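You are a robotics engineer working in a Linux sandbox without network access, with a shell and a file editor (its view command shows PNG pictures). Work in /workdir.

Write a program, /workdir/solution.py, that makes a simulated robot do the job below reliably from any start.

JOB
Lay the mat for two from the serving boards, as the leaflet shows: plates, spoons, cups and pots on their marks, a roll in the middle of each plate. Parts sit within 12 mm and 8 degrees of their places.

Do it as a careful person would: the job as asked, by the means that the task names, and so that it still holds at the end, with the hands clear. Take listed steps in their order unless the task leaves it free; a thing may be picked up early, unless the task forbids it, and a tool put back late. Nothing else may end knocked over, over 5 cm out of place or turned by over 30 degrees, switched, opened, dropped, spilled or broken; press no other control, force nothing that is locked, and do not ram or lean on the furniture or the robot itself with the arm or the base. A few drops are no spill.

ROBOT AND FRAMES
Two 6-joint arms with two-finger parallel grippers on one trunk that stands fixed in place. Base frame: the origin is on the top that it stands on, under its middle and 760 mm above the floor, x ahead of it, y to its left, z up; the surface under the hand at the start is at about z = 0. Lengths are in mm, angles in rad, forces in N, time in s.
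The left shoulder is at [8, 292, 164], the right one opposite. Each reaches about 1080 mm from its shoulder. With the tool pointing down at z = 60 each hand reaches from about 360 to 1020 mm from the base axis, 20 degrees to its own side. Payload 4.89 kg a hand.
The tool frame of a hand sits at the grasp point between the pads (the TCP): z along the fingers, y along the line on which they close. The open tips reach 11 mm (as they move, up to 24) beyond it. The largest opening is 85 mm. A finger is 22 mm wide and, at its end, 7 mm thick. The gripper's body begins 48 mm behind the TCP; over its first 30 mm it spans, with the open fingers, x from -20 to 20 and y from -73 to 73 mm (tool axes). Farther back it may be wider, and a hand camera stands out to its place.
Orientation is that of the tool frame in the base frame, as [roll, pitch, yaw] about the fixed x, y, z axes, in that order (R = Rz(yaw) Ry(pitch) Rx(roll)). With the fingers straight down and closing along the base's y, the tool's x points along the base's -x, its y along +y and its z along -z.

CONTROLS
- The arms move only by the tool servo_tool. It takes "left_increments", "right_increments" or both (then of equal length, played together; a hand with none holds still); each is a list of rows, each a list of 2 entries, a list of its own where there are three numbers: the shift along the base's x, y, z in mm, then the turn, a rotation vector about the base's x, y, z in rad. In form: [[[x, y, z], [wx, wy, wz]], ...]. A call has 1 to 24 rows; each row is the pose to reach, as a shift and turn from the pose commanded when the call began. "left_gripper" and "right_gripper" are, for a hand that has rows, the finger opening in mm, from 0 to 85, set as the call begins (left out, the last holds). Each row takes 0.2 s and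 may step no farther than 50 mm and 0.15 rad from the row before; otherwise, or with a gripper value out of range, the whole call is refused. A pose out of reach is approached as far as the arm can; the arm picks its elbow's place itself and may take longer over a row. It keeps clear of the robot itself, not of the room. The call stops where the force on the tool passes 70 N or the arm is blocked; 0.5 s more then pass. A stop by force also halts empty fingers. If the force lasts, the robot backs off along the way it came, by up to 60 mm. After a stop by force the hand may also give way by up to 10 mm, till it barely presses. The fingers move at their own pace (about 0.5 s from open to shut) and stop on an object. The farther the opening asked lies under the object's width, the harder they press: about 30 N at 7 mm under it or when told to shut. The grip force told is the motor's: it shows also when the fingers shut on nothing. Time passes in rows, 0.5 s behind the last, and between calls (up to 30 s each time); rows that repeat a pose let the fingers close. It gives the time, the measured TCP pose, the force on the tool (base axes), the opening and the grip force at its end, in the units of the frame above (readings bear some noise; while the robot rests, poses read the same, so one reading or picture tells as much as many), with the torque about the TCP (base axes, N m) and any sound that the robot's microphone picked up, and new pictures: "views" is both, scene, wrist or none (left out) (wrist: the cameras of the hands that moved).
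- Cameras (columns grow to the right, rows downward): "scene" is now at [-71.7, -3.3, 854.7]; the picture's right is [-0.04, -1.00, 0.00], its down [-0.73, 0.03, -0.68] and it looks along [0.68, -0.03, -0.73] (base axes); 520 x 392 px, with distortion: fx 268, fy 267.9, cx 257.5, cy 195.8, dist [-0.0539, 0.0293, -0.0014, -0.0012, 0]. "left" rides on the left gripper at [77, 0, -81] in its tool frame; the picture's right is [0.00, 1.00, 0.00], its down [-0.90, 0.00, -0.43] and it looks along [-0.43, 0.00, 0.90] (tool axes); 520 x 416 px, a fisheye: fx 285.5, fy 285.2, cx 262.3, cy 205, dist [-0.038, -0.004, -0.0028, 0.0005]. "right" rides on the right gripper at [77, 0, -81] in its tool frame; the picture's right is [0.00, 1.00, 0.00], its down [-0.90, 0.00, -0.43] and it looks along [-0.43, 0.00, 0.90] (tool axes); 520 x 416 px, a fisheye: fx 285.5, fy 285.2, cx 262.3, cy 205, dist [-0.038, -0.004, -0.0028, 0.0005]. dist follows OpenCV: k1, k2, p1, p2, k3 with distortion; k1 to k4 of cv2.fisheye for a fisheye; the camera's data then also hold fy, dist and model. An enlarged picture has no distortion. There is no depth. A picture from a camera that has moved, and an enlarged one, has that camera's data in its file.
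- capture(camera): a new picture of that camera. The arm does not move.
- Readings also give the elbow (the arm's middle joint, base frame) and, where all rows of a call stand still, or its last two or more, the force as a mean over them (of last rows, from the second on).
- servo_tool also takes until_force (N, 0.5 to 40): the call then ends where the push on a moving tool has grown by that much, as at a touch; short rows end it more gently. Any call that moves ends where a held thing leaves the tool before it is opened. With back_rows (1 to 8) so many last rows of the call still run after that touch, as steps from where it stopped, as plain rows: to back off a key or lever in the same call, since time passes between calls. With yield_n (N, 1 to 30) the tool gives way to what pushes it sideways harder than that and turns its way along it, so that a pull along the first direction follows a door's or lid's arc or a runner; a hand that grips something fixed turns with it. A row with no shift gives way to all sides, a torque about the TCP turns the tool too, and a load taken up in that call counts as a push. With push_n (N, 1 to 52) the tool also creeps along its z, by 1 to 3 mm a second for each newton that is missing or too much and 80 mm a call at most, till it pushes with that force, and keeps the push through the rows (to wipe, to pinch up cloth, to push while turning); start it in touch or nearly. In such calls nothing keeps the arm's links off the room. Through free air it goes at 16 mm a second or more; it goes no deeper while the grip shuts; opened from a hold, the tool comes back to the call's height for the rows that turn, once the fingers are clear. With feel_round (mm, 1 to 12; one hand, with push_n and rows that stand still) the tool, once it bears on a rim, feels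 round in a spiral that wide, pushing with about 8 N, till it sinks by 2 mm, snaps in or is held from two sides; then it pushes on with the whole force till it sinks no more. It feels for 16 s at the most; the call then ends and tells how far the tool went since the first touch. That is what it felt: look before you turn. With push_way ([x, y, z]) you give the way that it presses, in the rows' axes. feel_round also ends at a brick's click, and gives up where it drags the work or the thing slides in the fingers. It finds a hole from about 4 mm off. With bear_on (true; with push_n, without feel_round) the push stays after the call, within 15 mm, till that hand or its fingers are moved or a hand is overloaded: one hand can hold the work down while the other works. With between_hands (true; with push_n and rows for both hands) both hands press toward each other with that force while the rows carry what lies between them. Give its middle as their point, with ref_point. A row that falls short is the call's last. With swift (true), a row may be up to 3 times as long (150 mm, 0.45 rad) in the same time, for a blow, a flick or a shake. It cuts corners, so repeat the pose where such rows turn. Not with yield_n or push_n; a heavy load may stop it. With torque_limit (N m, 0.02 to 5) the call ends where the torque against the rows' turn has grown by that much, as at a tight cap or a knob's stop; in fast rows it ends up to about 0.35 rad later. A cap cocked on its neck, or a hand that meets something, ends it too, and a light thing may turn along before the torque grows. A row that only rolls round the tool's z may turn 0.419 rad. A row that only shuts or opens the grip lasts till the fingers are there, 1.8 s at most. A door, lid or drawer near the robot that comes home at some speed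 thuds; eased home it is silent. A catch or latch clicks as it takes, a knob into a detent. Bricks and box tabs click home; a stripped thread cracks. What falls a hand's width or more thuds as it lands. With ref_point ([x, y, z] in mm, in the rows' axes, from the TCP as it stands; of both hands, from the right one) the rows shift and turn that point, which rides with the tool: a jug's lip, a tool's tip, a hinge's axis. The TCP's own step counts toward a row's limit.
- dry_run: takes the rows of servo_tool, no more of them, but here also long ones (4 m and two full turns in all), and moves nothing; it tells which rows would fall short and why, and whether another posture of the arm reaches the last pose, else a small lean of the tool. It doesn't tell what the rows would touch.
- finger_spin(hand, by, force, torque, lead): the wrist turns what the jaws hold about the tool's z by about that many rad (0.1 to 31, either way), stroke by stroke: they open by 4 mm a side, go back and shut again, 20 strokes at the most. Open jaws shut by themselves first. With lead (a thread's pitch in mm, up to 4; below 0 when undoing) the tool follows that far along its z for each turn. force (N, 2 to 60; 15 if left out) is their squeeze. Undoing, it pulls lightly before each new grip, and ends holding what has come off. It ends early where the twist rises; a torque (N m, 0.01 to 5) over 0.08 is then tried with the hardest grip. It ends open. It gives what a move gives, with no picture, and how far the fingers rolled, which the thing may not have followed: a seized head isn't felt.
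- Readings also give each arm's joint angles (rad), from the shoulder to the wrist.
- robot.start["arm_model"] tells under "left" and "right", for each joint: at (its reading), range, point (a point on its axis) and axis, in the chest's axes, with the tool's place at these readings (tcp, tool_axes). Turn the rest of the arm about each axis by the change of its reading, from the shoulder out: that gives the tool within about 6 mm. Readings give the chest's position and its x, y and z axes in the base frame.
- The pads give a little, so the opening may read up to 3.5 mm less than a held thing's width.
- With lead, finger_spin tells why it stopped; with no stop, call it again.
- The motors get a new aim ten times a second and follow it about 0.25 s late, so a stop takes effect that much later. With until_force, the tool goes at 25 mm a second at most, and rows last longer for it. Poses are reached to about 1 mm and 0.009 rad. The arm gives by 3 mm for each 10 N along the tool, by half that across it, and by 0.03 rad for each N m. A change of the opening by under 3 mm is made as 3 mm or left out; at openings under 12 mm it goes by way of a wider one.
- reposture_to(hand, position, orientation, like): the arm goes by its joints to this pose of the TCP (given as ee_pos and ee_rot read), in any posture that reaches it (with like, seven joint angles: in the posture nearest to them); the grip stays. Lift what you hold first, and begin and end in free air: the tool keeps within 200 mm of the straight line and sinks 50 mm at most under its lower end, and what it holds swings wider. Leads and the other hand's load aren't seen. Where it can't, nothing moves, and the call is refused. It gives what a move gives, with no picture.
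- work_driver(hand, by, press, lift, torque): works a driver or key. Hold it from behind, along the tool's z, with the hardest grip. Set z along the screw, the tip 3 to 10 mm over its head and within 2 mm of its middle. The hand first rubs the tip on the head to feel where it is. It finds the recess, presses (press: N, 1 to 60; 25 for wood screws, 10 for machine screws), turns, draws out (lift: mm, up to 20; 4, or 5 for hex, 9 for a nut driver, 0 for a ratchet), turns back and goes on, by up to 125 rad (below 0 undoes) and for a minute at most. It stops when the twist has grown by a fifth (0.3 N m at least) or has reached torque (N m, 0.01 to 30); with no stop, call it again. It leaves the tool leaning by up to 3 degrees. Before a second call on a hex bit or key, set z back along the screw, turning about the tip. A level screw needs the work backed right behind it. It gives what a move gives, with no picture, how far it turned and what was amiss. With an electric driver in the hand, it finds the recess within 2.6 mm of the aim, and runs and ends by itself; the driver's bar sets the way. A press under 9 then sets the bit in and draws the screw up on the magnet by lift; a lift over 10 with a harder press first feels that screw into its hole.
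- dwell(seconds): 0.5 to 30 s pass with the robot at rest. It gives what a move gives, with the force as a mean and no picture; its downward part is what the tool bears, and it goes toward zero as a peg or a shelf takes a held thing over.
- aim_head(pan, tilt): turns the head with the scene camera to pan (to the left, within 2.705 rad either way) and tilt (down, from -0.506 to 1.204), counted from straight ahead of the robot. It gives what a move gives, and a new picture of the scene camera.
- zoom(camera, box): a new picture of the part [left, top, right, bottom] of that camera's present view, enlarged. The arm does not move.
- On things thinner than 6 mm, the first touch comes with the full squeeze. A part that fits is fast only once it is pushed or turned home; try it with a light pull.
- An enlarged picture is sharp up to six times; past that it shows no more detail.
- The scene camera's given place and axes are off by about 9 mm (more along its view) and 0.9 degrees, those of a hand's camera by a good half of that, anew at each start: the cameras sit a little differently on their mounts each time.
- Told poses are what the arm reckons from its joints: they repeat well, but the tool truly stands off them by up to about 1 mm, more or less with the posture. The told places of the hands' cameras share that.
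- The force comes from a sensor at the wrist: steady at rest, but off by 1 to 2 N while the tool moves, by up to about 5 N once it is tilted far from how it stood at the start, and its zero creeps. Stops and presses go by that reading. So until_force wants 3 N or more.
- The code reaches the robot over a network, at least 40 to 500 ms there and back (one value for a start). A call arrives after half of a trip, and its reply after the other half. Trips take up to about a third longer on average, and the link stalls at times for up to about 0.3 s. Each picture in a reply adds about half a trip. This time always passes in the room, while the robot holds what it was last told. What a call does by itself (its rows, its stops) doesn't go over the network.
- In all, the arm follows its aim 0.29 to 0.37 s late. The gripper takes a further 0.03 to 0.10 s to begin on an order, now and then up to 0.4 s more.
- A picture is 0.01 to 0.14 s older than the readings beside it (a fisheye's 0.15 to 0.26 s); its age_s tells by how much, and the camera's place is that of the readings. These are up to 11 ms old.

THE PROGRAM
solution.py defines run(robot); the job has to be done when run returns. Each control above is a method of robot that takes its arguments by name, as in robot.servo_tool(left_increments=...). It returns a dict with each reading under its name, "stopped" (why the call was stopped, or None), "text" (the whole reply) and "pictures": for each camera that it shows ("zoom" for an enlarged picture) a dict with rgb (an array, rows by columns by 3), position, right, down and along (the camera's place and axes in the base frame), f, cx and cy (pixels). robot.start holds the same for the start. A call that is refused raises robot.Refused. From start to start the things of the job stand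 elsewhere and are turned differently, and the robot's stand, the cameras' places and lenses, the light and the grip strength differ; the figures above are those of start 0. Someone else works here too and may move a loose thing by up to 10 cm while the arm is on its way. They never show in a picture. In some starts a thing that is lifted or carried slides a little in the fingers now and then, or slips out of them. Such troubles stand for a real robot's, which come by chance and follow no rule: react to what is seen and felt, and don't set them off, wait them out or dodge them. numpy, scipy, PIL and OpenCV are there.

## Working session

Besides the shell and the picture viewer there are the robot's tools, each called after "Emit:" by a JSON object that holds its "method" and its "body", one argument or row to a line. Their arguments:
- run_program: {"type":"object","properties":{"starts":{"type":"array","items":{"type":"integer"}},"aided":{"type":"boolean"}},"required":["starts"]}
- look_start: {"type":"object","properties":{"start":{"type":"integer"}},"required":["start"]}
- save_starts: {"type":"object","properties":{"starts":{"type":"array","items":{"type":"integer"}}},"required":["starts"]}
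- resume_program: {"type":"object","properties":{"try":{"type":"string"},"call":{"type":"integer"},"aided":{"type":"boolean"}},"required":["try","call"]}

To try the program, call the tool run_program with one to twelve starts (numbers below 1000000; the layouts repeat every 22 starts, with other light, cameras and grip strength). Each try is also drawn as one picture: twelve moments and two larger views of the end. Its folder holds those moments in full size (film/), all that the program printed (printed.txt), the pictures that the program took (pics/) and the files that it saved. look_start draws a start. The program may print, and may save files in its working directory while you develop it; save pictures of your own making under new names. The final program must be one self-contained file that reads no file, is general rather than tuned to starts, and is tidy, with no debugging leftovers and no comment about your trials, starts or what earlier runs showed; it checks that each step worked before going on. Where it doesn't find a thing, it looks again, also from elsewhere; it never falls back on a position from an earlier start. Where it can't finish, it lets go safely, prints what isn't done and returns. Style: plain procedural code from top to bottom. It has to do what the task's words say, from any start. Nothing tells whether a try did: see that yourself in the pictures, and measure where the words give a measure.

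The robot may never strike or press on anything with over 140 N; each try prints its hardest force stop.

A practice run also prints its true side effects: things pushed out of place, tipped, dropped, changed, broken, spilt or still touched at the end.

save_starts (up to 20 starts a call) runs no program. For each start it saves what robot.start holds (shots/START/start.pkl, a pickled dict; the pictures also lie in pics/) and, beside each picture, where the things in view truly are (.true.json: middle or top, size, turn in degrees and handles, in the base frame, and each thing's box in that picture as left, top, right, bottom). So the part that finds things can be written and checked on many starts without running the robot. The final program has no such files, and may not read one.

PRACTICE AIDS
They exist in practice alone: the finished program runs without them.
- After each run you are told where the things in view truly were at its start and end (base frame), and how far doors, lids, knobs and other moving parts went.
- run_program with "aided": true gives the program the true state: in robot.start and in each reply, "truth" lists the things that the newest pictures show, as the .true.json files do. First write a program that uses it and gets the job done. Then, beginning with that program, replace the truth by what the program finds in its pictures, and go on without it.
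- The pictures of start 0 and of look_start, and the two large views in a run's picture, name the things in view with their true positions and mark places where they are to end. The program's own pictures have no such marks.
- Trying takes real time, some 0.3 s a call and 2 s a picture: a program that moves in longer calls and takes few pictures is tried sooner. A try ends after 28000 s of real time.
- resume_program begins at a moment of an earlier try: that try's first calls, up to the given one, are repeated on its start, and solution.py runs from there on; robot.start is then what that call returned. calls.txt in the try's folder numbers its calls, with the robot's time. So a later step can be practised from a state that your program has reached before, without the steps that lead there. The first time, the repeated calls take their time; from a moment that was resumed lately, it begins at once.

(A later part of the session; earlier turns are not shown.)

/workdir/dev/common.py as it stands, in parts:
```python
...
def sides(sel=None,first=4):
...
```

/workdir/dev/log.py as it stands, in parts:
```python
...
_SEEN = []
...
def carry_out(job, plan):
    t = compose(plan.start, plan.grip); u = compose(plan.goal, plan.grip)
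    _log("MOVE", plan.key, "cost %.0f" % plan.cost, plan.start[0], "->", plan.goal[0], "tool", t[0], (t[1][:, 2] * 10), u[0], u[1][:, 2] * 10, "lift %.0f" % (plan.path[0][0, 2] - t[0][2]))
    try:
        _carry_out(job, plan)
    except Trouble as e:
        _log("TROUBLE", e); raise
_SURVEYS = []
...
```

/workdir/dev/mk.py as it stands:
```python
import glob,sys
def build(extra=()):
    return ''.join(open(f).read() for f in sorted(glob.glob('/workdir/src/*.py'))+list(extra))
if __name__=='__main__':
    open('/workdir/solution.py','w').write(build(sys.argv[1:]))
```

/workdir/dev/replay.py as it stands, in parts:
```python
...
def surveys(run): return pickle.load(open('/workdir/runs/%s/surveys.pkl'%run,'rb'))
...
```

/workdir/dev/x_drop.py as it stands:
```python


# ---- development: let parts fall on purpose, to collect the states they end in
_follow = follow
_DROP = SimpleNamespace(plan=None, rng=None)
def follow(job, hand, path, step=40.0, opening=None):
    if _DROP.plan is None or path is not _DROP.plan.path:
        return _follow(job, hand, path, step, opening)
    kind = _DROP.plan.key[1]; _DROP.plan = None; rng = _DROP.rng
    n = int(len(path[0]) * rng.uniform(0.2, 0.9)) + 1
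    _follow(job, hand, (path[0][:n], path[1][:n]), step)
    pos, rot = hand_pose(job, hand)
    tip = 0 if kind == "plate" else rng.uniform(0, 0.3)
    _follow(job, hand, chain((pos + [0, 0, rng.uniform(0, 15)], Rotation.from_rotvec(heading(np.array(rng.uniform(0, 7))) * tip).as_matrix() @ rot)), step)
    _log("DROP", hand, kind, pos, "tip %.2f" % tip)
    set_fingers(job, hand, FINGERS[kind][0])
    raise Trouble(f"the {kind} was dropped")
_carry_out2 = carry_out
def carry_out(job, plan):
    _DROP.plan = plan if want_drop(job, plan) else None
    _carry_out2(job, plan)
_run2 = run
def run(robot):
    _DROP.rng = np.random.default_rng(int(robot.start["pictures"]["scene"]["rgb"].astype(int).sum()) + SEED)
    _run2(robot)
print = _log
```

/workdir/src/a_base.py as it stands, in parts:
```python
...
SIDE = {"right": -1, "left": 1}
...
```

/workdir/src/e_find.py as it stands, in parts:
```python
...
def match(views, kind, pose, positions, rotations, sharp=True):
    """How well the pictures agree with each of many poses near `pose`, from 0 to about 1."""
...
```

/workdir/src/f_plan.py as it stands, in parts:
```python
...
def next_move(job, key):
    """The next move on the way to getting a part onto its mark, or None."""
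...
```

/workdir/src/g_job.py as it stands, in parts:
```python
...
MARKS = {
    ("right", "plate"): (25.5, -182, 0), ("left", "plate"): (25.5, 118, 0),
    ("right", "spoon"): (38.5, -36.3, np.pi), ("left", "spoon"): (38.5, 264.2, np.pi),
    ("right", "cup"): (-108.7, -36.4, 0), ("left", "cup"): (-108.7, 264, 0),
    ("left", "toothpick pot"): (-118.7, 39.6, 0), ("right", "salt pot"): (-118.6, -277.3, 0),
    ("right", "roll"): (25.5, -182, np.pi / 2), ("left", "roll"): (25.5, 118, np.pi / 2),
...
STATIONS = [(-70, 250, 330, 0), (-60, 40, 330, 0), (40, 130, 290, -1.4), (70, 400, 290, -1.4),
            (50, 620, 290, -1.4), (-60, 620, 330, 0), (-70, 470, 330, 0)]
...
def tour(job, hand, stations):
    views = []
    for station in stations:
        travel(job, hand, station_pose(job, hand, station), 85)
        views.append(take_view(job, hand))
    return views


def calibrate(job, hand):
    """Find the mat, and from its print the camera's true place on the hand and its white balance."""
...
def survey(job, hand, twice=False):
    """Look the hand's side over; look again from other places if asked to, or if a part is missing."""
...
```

View /workdir/runs/046_start5/film.png

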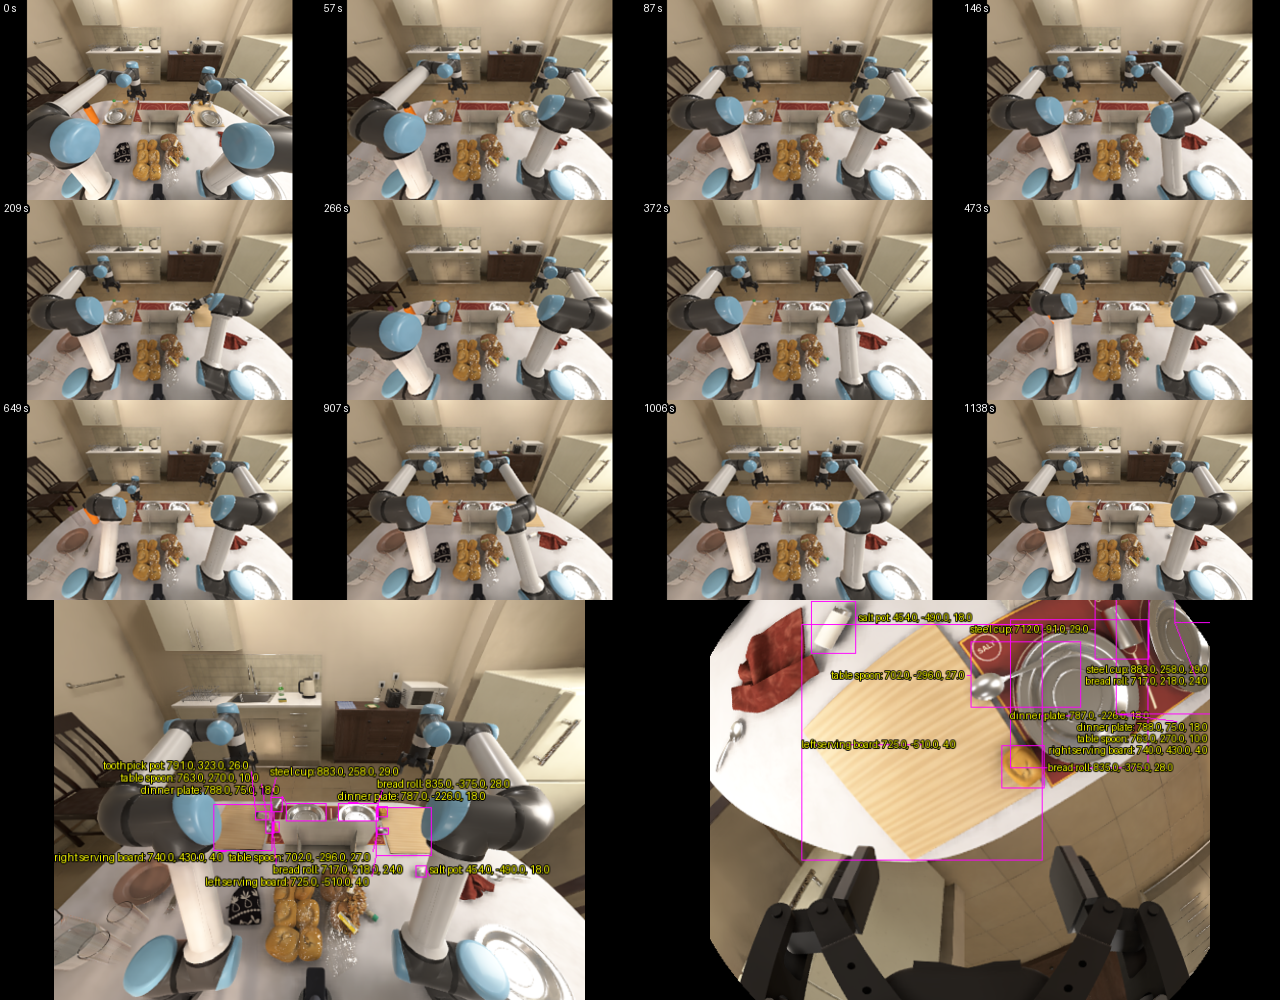

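```bash
cd /workdir && cat > dev/x_collect.py <<'E'
SEED = 0
def want_drop(job, plan):
    return plan.key[1] != "plate" and plan.key == _DROP.key
def lay_the_mat(job):
    for hand in SIDE:
        calibrate(job, hand)
    _DROP.key = None
    for key in MARKS:
        for _ in range(3):
            plan = next_move(job, key) if key in job.parts else None
            if plan is None:
                break
            _DROP.key = key
            try:
                carry_out(job, plan)
                job.parts[plan.key] = plan.goal
            except Trouble as e:
                if "dropped" in str(e):
                    job.parts[key] = (np.array([2000.0, 0, 0]), np.eye(3))
                    break
                survey(job, key[0])
            else:
                if plan.key == key:
                    break
    for hand in SIDE:
        views = []
        for shift in ((0, 0, 0, 0), (40, -90, 20, 0.6), (-40, 70, 30, -0.5)):
            views += tour(job, hand, np.add(STATIONS, shift))
        side = job.sides[hand]
        _SURVEYS.append(dict(hand=hand, pics=[v.number for v in views], side=dict(mat=side.mat, correction=side.correction, white=side.white, board=side.board), parts=dict(job.parts), truth=list({(t["name"], tuple(t["centre"])): t for t in _SEEN[-400:]}.values()), final=True))
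        _SEEN.clear()
        _pk.dump(_SURVEYS, open("surveys.pkl", "wb"))
E
python dev/mk.py dev/log.py dev/x_drop.py dev/x_collect.py
```

```text
(no output)
```

Emit:
{"method": "run_program", "body": {
  "starts": [6],
  "aided": true
}}

```text
start 6: the program ran to its end; ended at 657 s after 311 calls; force stops 0; side effects: none; picture: runs/047_start6/film.png
truly, at the start (base frame, mm): dinner plate middle [675.0, -543.0, 22.0], turned 90.0 degrees; table spoon middle [705.0, -385.0, 16.0], turned 180.0 degrees; steel cup middle [877.0, -349.0, 43.0], turned -83.0 degrees; bread roll middle [855.0, -480.0, 28.0], turned 180.0 degrees; salt pot middle [892.0, -584.0, 45.0], turned 75.0 degrees; dinner plate middle [690.0, 463.0, 22.0], turned 90.0 degrees; table spoon middle [618.0, 274.0, 13.0], turned 14.0 degrees; steel cup middle [847.0, 272.0, 43.0], turned 77.0 degrees; bread roll middle [889.0, 369.0, 28.0], turned -140.0 degrees; toothpick pot middle [876.0, 555.0, 45.0], turned 65.0 degrees; table laying leaflet middle [535.0, -40.0, 143.0], turned 90.0 degrees; left serving board middle [725.0, -510.0, 4.0], turned 90.0 degrees; printed table mat middle [760.0, -40.0, 2.0], turned 90.0 degrees; bag of rolls middle [253.0, 80.0, 30.0]; bag of snacks middle [296.0, -96.0, 32.0]; pot holder middle [292.0, 287.0, 9.0]
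truly, at the end (base frame, mm): dinner plate middle [786.0, -226.0, 18.0], turned 91.0 degrees; table spoon middle [768.0, -202.0, 26.0], turned 168.0 degrees; steel cup middle [652.0, 32.0, 29.0], turned 22.0 degrees; bread roll middle [793.0, -263.0, 27.0], turned 105.0 degrees; salt pot middle [639.0, -374.0, 26.0], turned 83.0 degrees; dinner plate middle [787.0, 83.0, 18.0], turned 136.0 degrees; table spoon middle [794.0, 230.0, 12.0], turned 164.0 degrees; steel cup middle [756.0, 300.0, 32.0], turned 155.0 degrees; bread roll middle [811.0, 105.0, 27.0], turned 154.0 degrees; toothpick pot middle [387.0, 226.0, 18.0], turned -1.0 degrees; lid middle [600.0, 655.0, 238.0], turned -90.0 degrees; orange flask middle [600.0, 655.0, 124.0], turned -90.0 degrees; left serving board middle [725.0, -510.0, 4.0], turned 90.0 degrees; right serving board middle [740.0, 430.0, 4.0], turned 90.0 degrees; drinking bottle middle [570.0, 785.0, 117.0], turned -90.0 degrees; red cloth middle [408.0, -651.0, 13.0], its own corners [[357.0, -520.0, 3.0], [330.0, -669.0, 6.0], [351.0, -742.0, 23.0], [466.0, -549.0, 21.0]], 51% lying open
```

```bash
cd /workdir; python - <<'E'
import pickle
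for S in pickle.load(open('runs/047_start6/surveys.pkl','rb')):
    if S.get('final'):
        print(S['hand'],len(S['pics']))
        for t in S['truth']:
            if t['centre'][0]>400 and t['name'] in ('table spoon','steel cup','salt pot','toothpick pot','bread roll'): print('  ',t['name'],t['centre'],t['yaw'],t['tilt'])
E
```

```text
right 21
   salt pot [639.0, -374.0, 26.0] 83.0 90
   table spoon [794.0, 230.0, 12.0] 164.0 0
   steel cup [756.0, 300.0, 32.0] 155.0 86
   bread roll [811.0, 105.0, 27.0] 154.0 0
   table spoon [768.0, -202.0, 26.0] 168.0 10
   steel cup [652.0, 32.0, 29.0] 22.0 86
   bread roll [793.0, -263.0, 27.0] 105.0 0
left 21
   steel cup [652.0, 32.0, 29.0] 22.0 86
   bread roll [793.0, -263.0, 27.0] 105.0 0
   salt pot [639.0, -374.0, 26.0] 83.0 90
   table spoon [794.0, 230.0, 12.0] 164.0 0
   steel cup [756.0, 300.0, 32.0] 155.0 86
   bread roll [811.0, 105.0, 27.0] 154.0 0
   table spoon [768.0, -202.0, 26.0] 168.0 10
```

```bash
cd /workdir && python - <<'E'
import glob,re
for f in sorted(glob.glob('runs/*/log.txt')):
    L=open(f).read().splitlines(); mv=None
    if int(f[5:8])>43: continue
    for i,l in enumerate(L):
        if 'MOVE' in l: mv=l; last=None
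        if 'left the tool' in l and 'servo' in l: last=l
        if 'TROUBLE' in l and ('left the tool' in l or 'slipped' in l):
            kind=re.search(r"'(\w[\w ]*)'\)",mv).group(1)
            if kind=='roll' and 'lift' in mv and last and float(re.findall(r'pos \[\s*\S+\s+\S+\s+([\d.]+)',last)[0])<60: continue
            nxt=[x for x in L[i:i+14] if re.match(r'\[\d+\]\s+(%s|MISSING)'%kind,x)]
            m=re.search(r'cost \d+ (\[.*?\]) -> (\[.*?\]).*lift (\d+)',mv)
            print(f[5:-8],kind,m.group(1),m.group(2),'lift',m.group(3),'|',re.search(r'pos \[.*?\]',last).group(0) if last else None,'|',re.sub(r'\s+',' ',nxt[0])[:70] if nxt else None)
E
```

```text
016_start20 spoon [767.9 412.   15.3] [799.  274.   12.5] lift 45 | pos [779.8 357.6  80.5] | [158] spoon [792.1 396. 14.8] yaw -116.0 tilt 0 sc 0.38 err [ 0.1 0. -
019_start7 plate [688.4 462.1  21.5] [784.8  76.7  17.5] lift 125 | None | [157] plate [760.2 117.5 17.5] yaw 0.0 tilt 0 sc 0.60 err [-1.8 -0.5 -
019_start8 plate [ 673.1 -644.1   21.5] [ 785.1 -322.4   17.5] lift 200 | None | [74] plate [ 633.2 -682.8 21.5] yaw -0.0 tilt 0 sc 0.38 err [-1.8 -0.8
019_start8 plate [688.3 363.5  21.5] [785.3 -21.9  17.5] lift 125 | None | [135] plate [664.4 340.3 21.5] yaw -0.0 tilt 0 sc 0.31 err [-1.6 1.3 -
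019_start8 plate [664.4 340.3  21.5] [785.3 -21.9  17.5] lift 160 | None | [171] plate [682.2 371.8 21.5] yaw 0.0 tilt 0 sc 0.32 err [-1.8 0.8 -0
022_start13 roll [869. 422.  28.] [785.5  78.   26.5] lift 130 | pos [868.5 421.4 157.8] | None
023_start58 cup [ 769.8 -519.5   43.7] [651.1 -77.4  40. ] lift 70 | pos [ 769.4 -518.6  129.7] | [259] MISSING ('right', 'cup') 0.13538597406869338
023_start65 plate [690.3 462.8  21.5] [787.2  77.3  17.5] lift 160 | pos [732.4 171.8 199.2] | [149] plate [757.7 132.2 17.5] yaw 0.0 tilt 0 sc 0.54 err [ 0.7 0.2 -0
033_start72 roll [ 853.2 -479.2   28.9] [ 783.5 -223.4   26.5] lift 70 | pos [ 853.4 -479.6  105.3] | [311] roll [ 852.3 -478.8 28.3] yaw -179.0 tilt 0 sc 0.46 
033_start72 roll [888.5 370.1  28. ] [785.1  80.4  26.5] lift 70 | pos [888.1 369.3 104.2] | [386] MISSING ('left', 'roll') 0.04438453270377497
033_start74 spoon [704.3 195.1  14.5] [799.3 123.   12.5] lift 45 | pos [714.9 187.3  80. ] | [150] spoon [701.9 193.2 12.8] yaw -31.0 tilt 0 sc 0.30 
033_start81 roll [ 878.1 -584.7   28.3] [ 785.2 -273.8   26.5] lift 70 | pos [ 878.4 -584.2  100.6] | [308] roll [ 877.1 -585.3 28.1] yaw 131.2 tilt 0 sc 0.51 
033_start81 roll [ 877.1 -585.3   28.1] [ 785.2 -273.8   26.5] lift 70 | pos [ 876.9 -585.1  103.7] | [358] roll [ 876.6 -585.3 27.6] yaw 131.5 tilt 0 sc 0.48 
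033_start81 roll [869.9 349.8  27.5] [784.8  28.2  26.5] lift 70 | pos [870.  349.8  93.5] | [434] roll [870.3 349.8 27.4] yaw -179.0 tilt 0 sc 0.55 
033_start81 roll [870.3 349.8  27.4] [784.7  28.1  26.5] lift 70 | pos [870.4 350.   98.4] | [483] roll [869.9 349.7 27. ] yaw -178.8 tilt 0 sc 0.54 
043_start58 cup [ 840.9 -342.    43. ] [ 854.  -551.4   42. ] lift 70 | pos [ 847.  -439.   129.3] | [88] MISSING ('right', 'cup') 0.21750743882279286
043_start58 spoon [ 704.8 -386.1   14.5] [798.3 -77.5  12.5] lift 110 | pos [ 736.2 -281.8  145. ] | [248] spoon [ 781.4 -341.5 18.7] yaw -151.0 tilt 0 sc 0.20 
043_start85 toothpick pot [855.4 543.8  44. ] [643.3  -0.2  41. ] lift 100 | pos [777.7 344.  160.2] | [242] toothpick pot [820.1 346.6 26.2] yaw -55.2 tilt 90 sc 0.21 
043_start87 toothpick pot [855.4 536.4  42.8] [642.5  -1.6  41. ] lift 100 | pos [797.5 391.1 158.8] | [292] toothpick pot [767.2 463.3 26.6] yaw 146.1 tilt 90 sc 0.36 
```

Emit:
{"method": "run_program", "body": {
  "starts": [7,8,9,10,11,12,13,14],
  "aided": true
}}

```text
start 7: the program ran to its end; ended at 671 s after 307 calls; force stops 0; side effects: none; picture: runs/048_start7/film.png
truly, at the start (base frame, mm): dinner plate middle [675.0, -543.0, 22.0], turned 90.0 degrees; table spoon middle [724.0, -324.0, 14.0], turned -68.0 degrees; steel cup middle [883.0, -368.0, 44.0], turned -157.0 degrees; bread roll middle [855.0, -480.0, 28.0], turned 180.0 degrees; salt pot middle [850.0, -546.0, 45.0], turned 175.0 degrees; dinner plate middle [690.0, 463.0, 22.0], turned 90.0 degrees; table spoon middle [720.0, 305.0, 16.0], turned 180.0 degrees; steel cup middle [906.0, 308.0, 44.0], turned -113.0 degrees; bread roll middle [919.0, 434.0, 27.0], turned 13.0 degrees;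 toothpick pot middle [860.0, 515.0, 45.0], turned 53.0 degrees; table laying leaflet middle [535.0, -40.0, 143.0], turned 90.0 degrees; printed table mat middle [760.0, -40.0, 2.0], turned 90.0 degrees; left serving board middle [725.0, -510.0, 4.0], turned 90.0 degrees; right serving board middle [740.0, 430.0, 4.0], turned 90.0 degrees
truly, at the end (base frame, mm): dinner plate middle [785.0, -223.0, 18.0], turned 106.0 degrees; table spoon middle [784.0, -67.0, 12.0], turned -177.0 degrees; steel cup middle [765.0, -166.0, 41.0], turned -154.0 degrees; bread roll middle [832.0, -373.0, 28.0], turned 151.0 degrees; salt pot middle [660.0, -397.0, 26.0], turned -102.0 degrees; dinner plate middle [787.0, 72.0, 18.0], turned -15.0 degrees; table spoon middle [790.0, 255.0, 10.0], turned -165.0 degrees; steel cup middle [596.0, 198.0, 27.0], turned 66.0 degrees; bread roll middle [842.0, 358.0, 28.0], turned -12.0 degrees; toothpick pot middle [863.0, 401.0, 26.0], turned 59.0 degrees; lid middle [600.0, 655.0, 238.0], turned -90.0 degrees; orange flask middle [600.0, 655.0, 124.0], turned -90.0 degrees; left serving board middle [725.0, -510.0, 4.0], turned 90.0 degrees; right serving board middle [740.0, 430.0, 4.0], turned 90.0 degrees; drinking bottle middle [570.0, 785.0, 117.0], turned -90.0 degrees; red cloth middle [408.0, -651.0, 13.0], its own corners [[357.0, -520.0, 3.0], [330.0, -669.0, 6.0], [351.0, -742.0, 23.0], [466.0, -549.0, 21.0]], 51% lying open

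start 8: the program ran to its end; ended at 590 s after 290 calls; force stops 0; side effects: none; picture: runs/048_start8/film.png
truly, at the start (base frame, mm): dinner plate middle [675.0, -643.0, 22.0], turned 90.0 degrees; table spoon middle [705.0, -485.0, 16.0], turned 180.0 degrees; steel cup middle [853.0, -478.0, 44.0], turned -171.0 degrees; bread roll middle [850.0, -731.0, 28.0], turned 89.0 degrees; salt pot middle [887.0, -653.0, 45.0], turned -98.0 degrees; dinner plate middle [690.0, 363.0, 22.0], turned 90.0 degrees; table spoon middle [705.0, 196.0, 16.0], turned -5.0 degrees; steel cup middle [893.0, 201.0, 44.0], turned -180.0 degrees; bread roll middle [866.0, 347.0, 28.0], turned -16.0 degrees; toothpick pot middle [858.0, 472.0, 45.0], turned -11.0 degrees; table laying leaflet middle [535.0, -140.0, 143.0], turned 90.0 degrees; toothpick tube middle [263.0, -311.0, 11.0], turned -44.0 degrees; lid middle [249.0, -326.0, 11.0], turned -44.0 degrees; bag of snacks middle [296.0, -196.0, 32.0]; printed table mat middle [760.0, -140.0, 2.0], turned 90.0 degrees; bag of rolls middle [253.0, -20.0, 30.0]
truly, at the end (base frame, mm): dinner plate middle [793.0, -319.0, 18.0], turned 90.0 degrees; table spoon middle [791.0, -209.0, 12.0], turned 177.0 degrees; steel cup middle [793.0, -288.0, 31.0], turned 41.0 degrees; bread roll middle [818.0, -618.0, 28.0], turned 91.0 degrees; salt pot middle [758.0, -517.0, 45.0], turned -89.0 degrees; dinner plate middle [788.0, -25.0, 18.0], turned -14.0 degrees; table spoon middle [790.0, 133.0, 13.0], turned 179.0 degrees; steel cup middle [865.0, 157.0, 29.0], turned -158.0 degrees; bread roll middle [793.0, -29.0, 27.0], turned 70.0 degrees; toothpick pot middle [737.0, 164.0, 27.0], turned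 -24.0 degrees; lid middle [600.0, 555.0, 238.0], turned -90.0 degrees; orange flask middle [600.0, 555.0, 124.0], turned -90.0 degrees; left serving board middle [725.0, -610.0, 4.0], turned 90.0 degrees; right serving board middle [740.0, 330.0, 4.0], turned 90.0 degrees; drinking bottle middle [570.0, 685.0, 117.0], turned -90.0 degrees; red cloth middle [408.0, -751.0, 13.0], its own corners [[357.0, -620.0, 3.0], [331.0, -769.0, 6.0], [351.0, -842.0, 23.0], [466.0, -649.0, 21.0]], 51% lying open

start 9: the program ran to its end; ended at 645 s after 309 calls; force stops 0; side effects: none; picture: runs/048_start9/film.png
truly, at the start (base frame, mm): dinner plate middle [650.0, -627.0, 22.0], turned -175.0 degrees; table spoon middle [704.0, -354.0, 14.0], turned -7.0 degrees; steel cup middle [884.0, -366.0, 44.0], turned 127.0 degrees; bread roll middle [866.0, -481.0, 28.0], turned 2.0 degrees; salt pot middle [886.0, -604.0, 45.0], turned 113.0 degrees; dinner plate middle [690.0, 463.0, 22.0], turned 90.0 degrees; table spoon middle [718.0, 276.0, 13.0], turned -17.0 degrees; steel cup middle [880.0, 293.0, 44.0], turned 178.0 degrees; bread roll middle [920.0, 400.0, 26.0], turned -86.0 degrees; toothpick pot middle [870.0, 480.0, 45.0], turned 90.0 degrees; table laying leaflet middle [535.0, -40.0, 143.0], turned 90.0 degrees; left serving board middle [725.0, -510.0, 4.0], turned 90.0 degrees; red cloth middle [408.0, -651.0, 13.0], its own corners [[357.0, -520.0, 3.0], [330.0, -669.0, 6.0], [351.0, -742.0, 23.0], [466.0, -549.0, 21.0]], 51% lying open; printed table mat middle [760.0, -40.0, 2.0], turned 90.0 degrees; bag of rolls middle [253.0, 80.0, 30.0]; bag of snacks middle [296.0, -96.0, 32.0]
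truly, at the end (base frame, mm): dinner plate middle [786.0, -224.0, 18.0], turned -144.0 degrees; table spoon middle [798.0, -82.0, 12.0], turned 178.0 degrees; steel cup middle [802.0, -179.0, 31.0], turned 57.0 degrees; bread roll middle [748.0, -238.0, 25.0], turned 46.0 degrees; salt pot middle [721.0, -477.0, 26.0], turned 79.0 degrees; dinner plate middle [783.0, 81.0, 18.0], turned -15.0 degrees; table spoon middle [790.0, 235.0, 13.0], turned -144.0 degrees; steel cup middle [562.0, 248.0, 25.0], turned 128.0 degrees; bread roll middle [812.0, 179.0, 51.0], turned 132.0 degrees; toothpick pot middle [804.0, 114.0, 24.0], turned -122.0 degrees; lid middle [600.0, 655.0, 238.0], turned -90.0 degrees; orange flask middle [600.0, 655.0, 124.0], turned -90.0 degrees; left serving board middle [725.0, -510.0, 4.0], turned 90.0 degrees; right serving board middle [740.0, 430.0, 4.0], turned 90.0 degrees; drinking bottle middle [570.0, 785.0, 117.0], turned -90.0 degrees; red cloth middle [408.0, -651.0, 13.0], its own corners [[357.0, -520.0, 3.0], [330.0, -669.0, 6.0], [351.0, -742.0, 23.0], [466.0, -549.0, 21.0]], 51% lying open

start 10: the program ran to its end; ended at 721 s after 323 calls; force stops 0; side effects: none; picture: runs/048_start10/film.png
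truly, at the start (base frame, mm): dinner plate middle [645.0, -608.0, 22.0], turned 88.0 degrees; table spoon middle [761.0, -380.0, 14.0], turned -82.0 degrees; steel cup middle [894.0, -366.0, 44.0], turned 80.0 degrees; bread roll middle [855.0, -480.0, 28.0], turned 180.0 degrees; salt pot middle [876.0, -600.0, 45.0], turned 116.0 degrees; dinner plate middle [620.0, 458.0, 22.0], turned 0.0 degrees; table spoon middle [720.0, 305.0, 16.0], turned 180.0 degrees; steel cup middle [582.0, 225.0, 25.0], turned 156.0 degrees; bread roll middle [806.0, 505.0, 28.0], turned -27.0 degrees; toothpick pot middle [787.0, 407.0, 45.0], turned -88.0 degrees; table laying leaflet middle [535.0, -40.0, 143.0], turned 90.0 degrees; red cloth middle [408.0, -651.0, 13.0], its own corners [[357.0, -520.0, 3.0], [331.0, -669.0, 6.0], [351.0, -742.0, 23.0], [466.0, -549.0, 21.0]], 51% lying open; spoon middle [426.0, -875.0, 8.0], turned 90.0 degrees; bag of rolls middle [253.0, 80.0, 30.0]; printed table mat middle [760.0, -40.0, 2.0], turned 90.0 degrees; pot holder middle [292.0, 287.0, 9.0]
truly, at the end (base frame, mm): dinner plate middle [784.0, -223.0, 18.0], turned 105.0 degrees; table spoon middle [776.0, -81.0, 12.0], turned 178.0 degrees; steel cup middle [857.0, -289.0, 66.0], turned 137.0 degrees; bread roll middle [792.0, -251.0, 27.0], turned 103.0 degrees; salt pot middle [669.0, -304.0, 22.0], turned -166.0 degrees; dinner plate middle [787.0, 81.0, 18.0], turned 30.0 degrees; table spoon middle [774.0, 252.0, 12.0], turned 180.0 degrees; steel cup middle [608.0, 263.0, 30.0], turned -122.0 degrees; bread roll middle [847.0, 403.0, 28.0], turned 6.0 degrees; toothpick pot middle [680.0, 183.0, 22.0], turned 96.0 degrees; lid middle [600.0, 655.0, 238.0], turned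 -90.0 degrees; orange flask middle [600.0, 655.0, 124.0], turned -90.0 degrees; left serving board middle [725.0, -510.0, 4.0], turned 90.0 degrees; right serving board middle [740.0, 430.0, 4.0], turned 90.0 degrees; drinking bottle middle [570.0, 785.0, 117.0], turned -90.0 degrees; red cloth middle [408.0, -651.0, 13.0], its own corners [[357.0, -520.0, 3.0], [331.0, -669.0, 6.0], [351.0, -742.0, 23.0], [466.0, -549.0, 21.0]], 51% lying open

start 11: the program ran to its end; ended at 650 s after 317 calls; force stops 0; side effects: none; picture: runs/048_start11/film.png
truly, at the start (base frame, mm): dinner plate middle [665.0, -663.0, 22.0], turned 170.0 degrees; table spoon middle [643.0, -482.0, 16.0], turned -1.0 degrees; steel cup middle [883.0, -481.0, 44.0], turned 2.0 degrees; bread roll middle [884.0, -596.0, 28.0], turned -159.0 degrees; salt pot middle [799.0, -489.0, 45.0], turned -106.0 degrees; dinner plate middle [690.0, 363.0, 22.0], turned 90.0 degrees; table spoon middle [702.0, 142.0, 14.0], turned 114.0 degrees; steel cup middle [872.0, 198.0, 44.0], turned 174.0 degrees; bread roll middle [903.0, 301.0, 28.0], turned -11.0 degrees; toothpick pot middle [801.0, 182.0, 45.0], turned 166.0 degrees; toothpick tube middle [263.0, -311.0, 11.0], turned -44.0 degrees; table laying leaflet middle [535.0, -140.0, 143.0], turned 90.0 degrees; lid middle [249.0, -326.0, 11.0], turned -44.0 degrees; bag of snacks middle [296.0, -196.0, 32.0]; right serving board middle [740.0, 330.0, 4.0], turned 90.0 degrees; printed table mat middle [760.0, -140.0, 2.0], turned 90.0 degrees
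truly, at the end (base frame, mm): dinner plate middle [784.0, -325.0, 18.0], turned 155.0 degrees; table spoon middle [704.0, -359.0, 25.0], turned 67.0 degrees; steel cup middle [756.0, -361.0, 31.0], turned -135.0 degrees; bread roll middle [820.0, -397.0, 47.0], turned 142.0 degrees; salt pot middle [775.0, -473.0, 26.0], turned -130.0 degrees; dinner plate middle [785.0, -21.0, 18.0], turned 148.0 degrees; table spoon middle [712.0, 156.0, 14.0], turned -167.0 degrees; steel cup middle [780.0, 128.0, 40.0], turned 179.0 degrees; bread roll middle [829.0, 76.0, 51.0], turned 49.0 degrees; toothpick pot middle [712.0, 183.0, 26.0], turned 168.0 degrees; lid middle [600.0, 555.0, 238.0], turned -90.0 degrees; orange flask middle [600.0, 555.0, 124.0], turned -90.0 degrees; left serving board middle [720.0, -614.0, 4.0], turned 89.0 degrees; right serving board middle [740.0, 330.0, 4.0], turned 90.0 degrees; drinking bottle middle [570.0, 685.0, 117.0], turned -90.0 degrees; red cloth middle [408.0, -751.0, 13.0], its own corners [[357.0, -620.0, 3.0], [331.0, -769.0, 6.0], [351.0, -842.0, 23.0], [466.0, -649.0, 21.0]], 51% lying open

start 12: the program ran to its end; ended at 774 s after 344 calls; force stops 0; side effects: none; picture: runs/048_start12/film.png
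truly, at the start (base frame, mm): dinner plate middle [675.0, -543.0, 22.0], turned 90.0 degrees; table spoon middle [705.0, -385.0, 16.0], turned 180.0 degrees; steel cup middle [874.0, -349.0, 43.0], turned 76.0 degrees; bread roll middle [855.0, -480.0, 28.0], turned 180.0 degrees; salt pot middle [847.0, -637.0, 45.0], turned 111.0 degrees; dinner plate middle [690.0, 463.0, 22.0], turned 90.0 degrees; table spoon middle [692.0, 246.0, 14.0], turned 109.0 degrees; steel cup middle [882.0, 302.0, 44.0], turned 95.0 degrees; bread roll middle [925.0, 448.0, 25.0], turned -78.0 degrees; toothpick pot middle [857.0, 545.0, 45.0], turned -130.0 degrees; table laying leaflet middle [535.0, -40.0, 143.0], turned 90.0 degrees; left serving board middle [725.0, -510.0, 4.0], turned 90.0 degrees; printed table mat middle [760.0, -40.0, 2.0], turned 90.0 degrees; red cloth middle [408.0, -651.0, 13.0], its own corners [[357.0, -520.0, 3.0], [330.0, -669.0, 6.0], [351.0, -742.0, 23.0], [466.0, -549.0, 21.0]], 51% lying open; bag of snacks middle [296.0, -96.0, 32.0]; bag of rolls middle [253.0, 80.0, 30.0]
truly, at the end (base frame, mm): dinner plate middle [785.0, -224.0, 18.0], turned 110.0 degrees; table spoon middle [705.0, -385.0, 16.0], turned 180.0 degrees; steel cup middle [645.0, -116.0, 29.0], turned 34.0 degrees; bread roll middle [800.0, -197.0, 25.0], turned -161.0 degrees; salt pot middle [830.0, -422.0, 26.0], turned -25.0 degrees; dinner plate middle [787.0, 81.0, 18.0], turned 136.0 degrees; table spoon middle [752.0, 260.0, 12.0], turned 177.0 degrees; steel cup middle [919.0, 162.0, 28.0], turned 99.0 degrees; bread roll middle [870.0, 311.0, 28.0], turned -145.0 degrees; toothpick pot middle [813.0, 225.0, 22.0], turned -86.0 degrees; lid middle [600.0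, 655.0, 238.0], turned -90.0 degrees; orange flask middle [600.0, 655.0, 124.0], turned -90.0 degrees; left serving board middle [725.0, -510.0, 4.0], turned 90.0 degrees; right serving board middle [740.0, 430.0, 4.0], turned 90.0 degrees; drinking bottle middle [570.0, 785.0, 117.0], turned -90.0 degrees; red cloth middle [408.0, -651.0, 13.0], its own corners [[357.0, -520.0, 3.0], [330.0, -669.0, 6.0], [351.0, -742.0, 23.0], [466.0, -549.0, 21.0]], 51% lying open

start 13: the program ran to its end; ended at 670 s after 319 calls; force stops 0; side effects: none; picture: runs/048_start13/film.png
truly, at the start (base frame, mm): dinner plate middle [675.0, -543.0, 22.0], turned 90.0 degrees; table spoon middle [644.0, -335.0, 13.0], turned -41.0 degrees; steel cup middle [877.0, -366.0, 44.0], turned 23.0 degrees; bread roll middle [855.0, -480.0, 28.0], turned -180.0 degrees; salt pot middle [773.0, -374.0, 45.0], turned -20.0 degrees; dinner plate middle [690.0, 463.0, 22.0], turned 90.0 degrees; table spoon middle [676.0, 276.0, 13.0], turned -162.0 degrees; steel cup middle [899.0, 282.0, 44.0], turned 145.0 degrees; bread roll middle [869.0, 422.0, 28.0], turned -177.0 degrees; toothpick pot middle [891.0, 558.0, 45.0], turned -169.0 degrees; table laying leaflet middle [535.0, -40.0, 143.0], turned 90.0 degrees; printed table mat middle [760.0, -40.0, 2.0], turned 90.0 degrees; left serving board middle [725.0, -510.0, 4.0], turned 90.0 degrees; right serving board middle [740.0, 430.0, 4.0], turned 90.0 degrees; red cloth middle [408.0, -651.0, 13.0], its own corners [[357.0, -520.0, 3.0], [331.0, -669.0, 6.0], [351.0, -742.0, 23.0], [466.0, -549.0, 21.0]], 51% lying open; bag of rolls middle [253.0, 80.0, 30.0]
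truly, at the end (base frame, mm): dinner plate middle [784.0, -224.0, 18.0], turned 106.0 degrees; table spoon middle [773.0, -80.0, 14.0], turned 176.0 degrees; steel cup middle [750.0, -259.0, 40.0], turned -35.0 degrees; bread roll middle [796.0, -429.0, 28.0], turned 139.0 degrees; salt pot middle [556.0, -289.0, 18.0], turned -6.0 degrees; dinner plate middle [790.0, 74.0, 18.0], turned 122.0 degrees; table spoon middle [762.0, 241.0, 12.0], turned -180.0 degrees; steel cup middle [817.0, 272.0, 43.0], turned 127.0 degrees; bread roll middle [880.0, 213.0, 23.0], turned -94.0 degrees; toothpick pot middle [634.0, 98.0, 39.0], turned 106.0 degrees; lid middle [600.0, 655.0, 238.0], turned -90.0 degrees; orange flask middle [600.0, 655.0, 124.0], turned -90.0 degrees; left serving board middle [725.0, -510.0, 4.0], turned 90.0 degrees; right serving board middle [740.0, 430.0, 4.0], turned 90.0 degrees; drinking bottle middle [570.0, 785.0, 117.0], turned -90.0 degrees; red cloth middle [408.0, -651.0, 13.0], its own corners [[357.0, -520.0, 3.0], [331.0, -669.0, 6.0], [351.0, -742.0, 23.0], [466.0, -549.0, 21.0]], 51% lying open

start 14: the program ran to its end; ended at 672 s after 327 calls; force stops 0; side effects: none; picture: runs/048_start14/film.png
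truly, at the start (base frame, mm): dinner plate middle [675.0, -543.0, 22.0], turned 90.0 degrees; table spoon middle [705.0, -385.0, 16.0], turned 180.0 degrees; steel cup middle [842.0, -343.0, 42.0], turned 0.0 degrees; bread roll middle [908.0, -477.0, 26.0], turned 145.0 degrees; salt pot middle [859.0, -643.0, 45.0], turned -48.0 degrees; dinner plate middle [618.0, 484.0, 22.0], turned -3.0 degrees; table spoon middle [689.0, 316.0, 16.0], turned 179.0 degrees; steel cup middle [862.0, 316.0, 44.0], turned -3.0 degrees; bread roll middle [862.0, 487.0, 28.0], turned -168.0 degrees; toothpick pot middle [856.0, 560.0, 45.0], turned 60.0 degrees; table laying leaflet middle [535.0, -40.0, 143.0], turned 90.0 degrees; left serving board middle [725.0, -510.0, 4.0], turned 90.0 degrees; pot holder middle [292.0, 287.0, 9.0]; bag of rolls middle [253.0, 80.0, 30.0]; printed table mat middle [760.0, -40.0, 2.0], turned 90.0 degrees; right serving board middle [712.0, 441.0, 4.0], turned 89.0 degrees
truly, at the end (base frame, mm): dinner plate middle [783.0, -228.0, 18.0], turned 93.0 degrees; table spoon middle [716.0, -304.0, 28.0], turned -152.0 degrees; steel cup middle [800.0, -202.0, 31.0], turned -37.0 degrees; bread roll middle [809.0, -288.0, 33.0], turned -30.0 degrees; salt pot middle [844.0, -565.0, 26.0], turned -116.0 degrees; dinner plate middle [787.0, 74.0, 18.0], turned 57.0 degrees; table spoon middle [785.0, 240.0, 12.0], turned -177.0 degrees; steel cup middle [629.0, 233.0, 29.0], turned -73.0 degrees; bread roll middle [898.0, 301.0, 25.0], turned -122.0 degrees; toothpick pot middle [679.0, 278.0, 20.0], turned 89.0 degrees; lid middle [600.0, 655.0, 238.0], turned -90.0 degrees; orange flask middle [600.0, 655.0, 124.0], turned -90.0 degrees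; right serving board middle [712.0, 441.0, 4.0], turned 89.0 degrees; left serving board middle [725.0, -510.0, 4.0], turned 90.0 degrees; drinking bottle middle [570.0, 785.0, 117.0], turned -90.0 degrees; red cloth middle [408.0, -651.0, 13.0], its own corners [[357.0, -520.0, 3.0], [331.0, -669.0, 6.0], [351.0, -742.0, 23.0], [466.0, -549.0, 21.0]], 51% lying open
```

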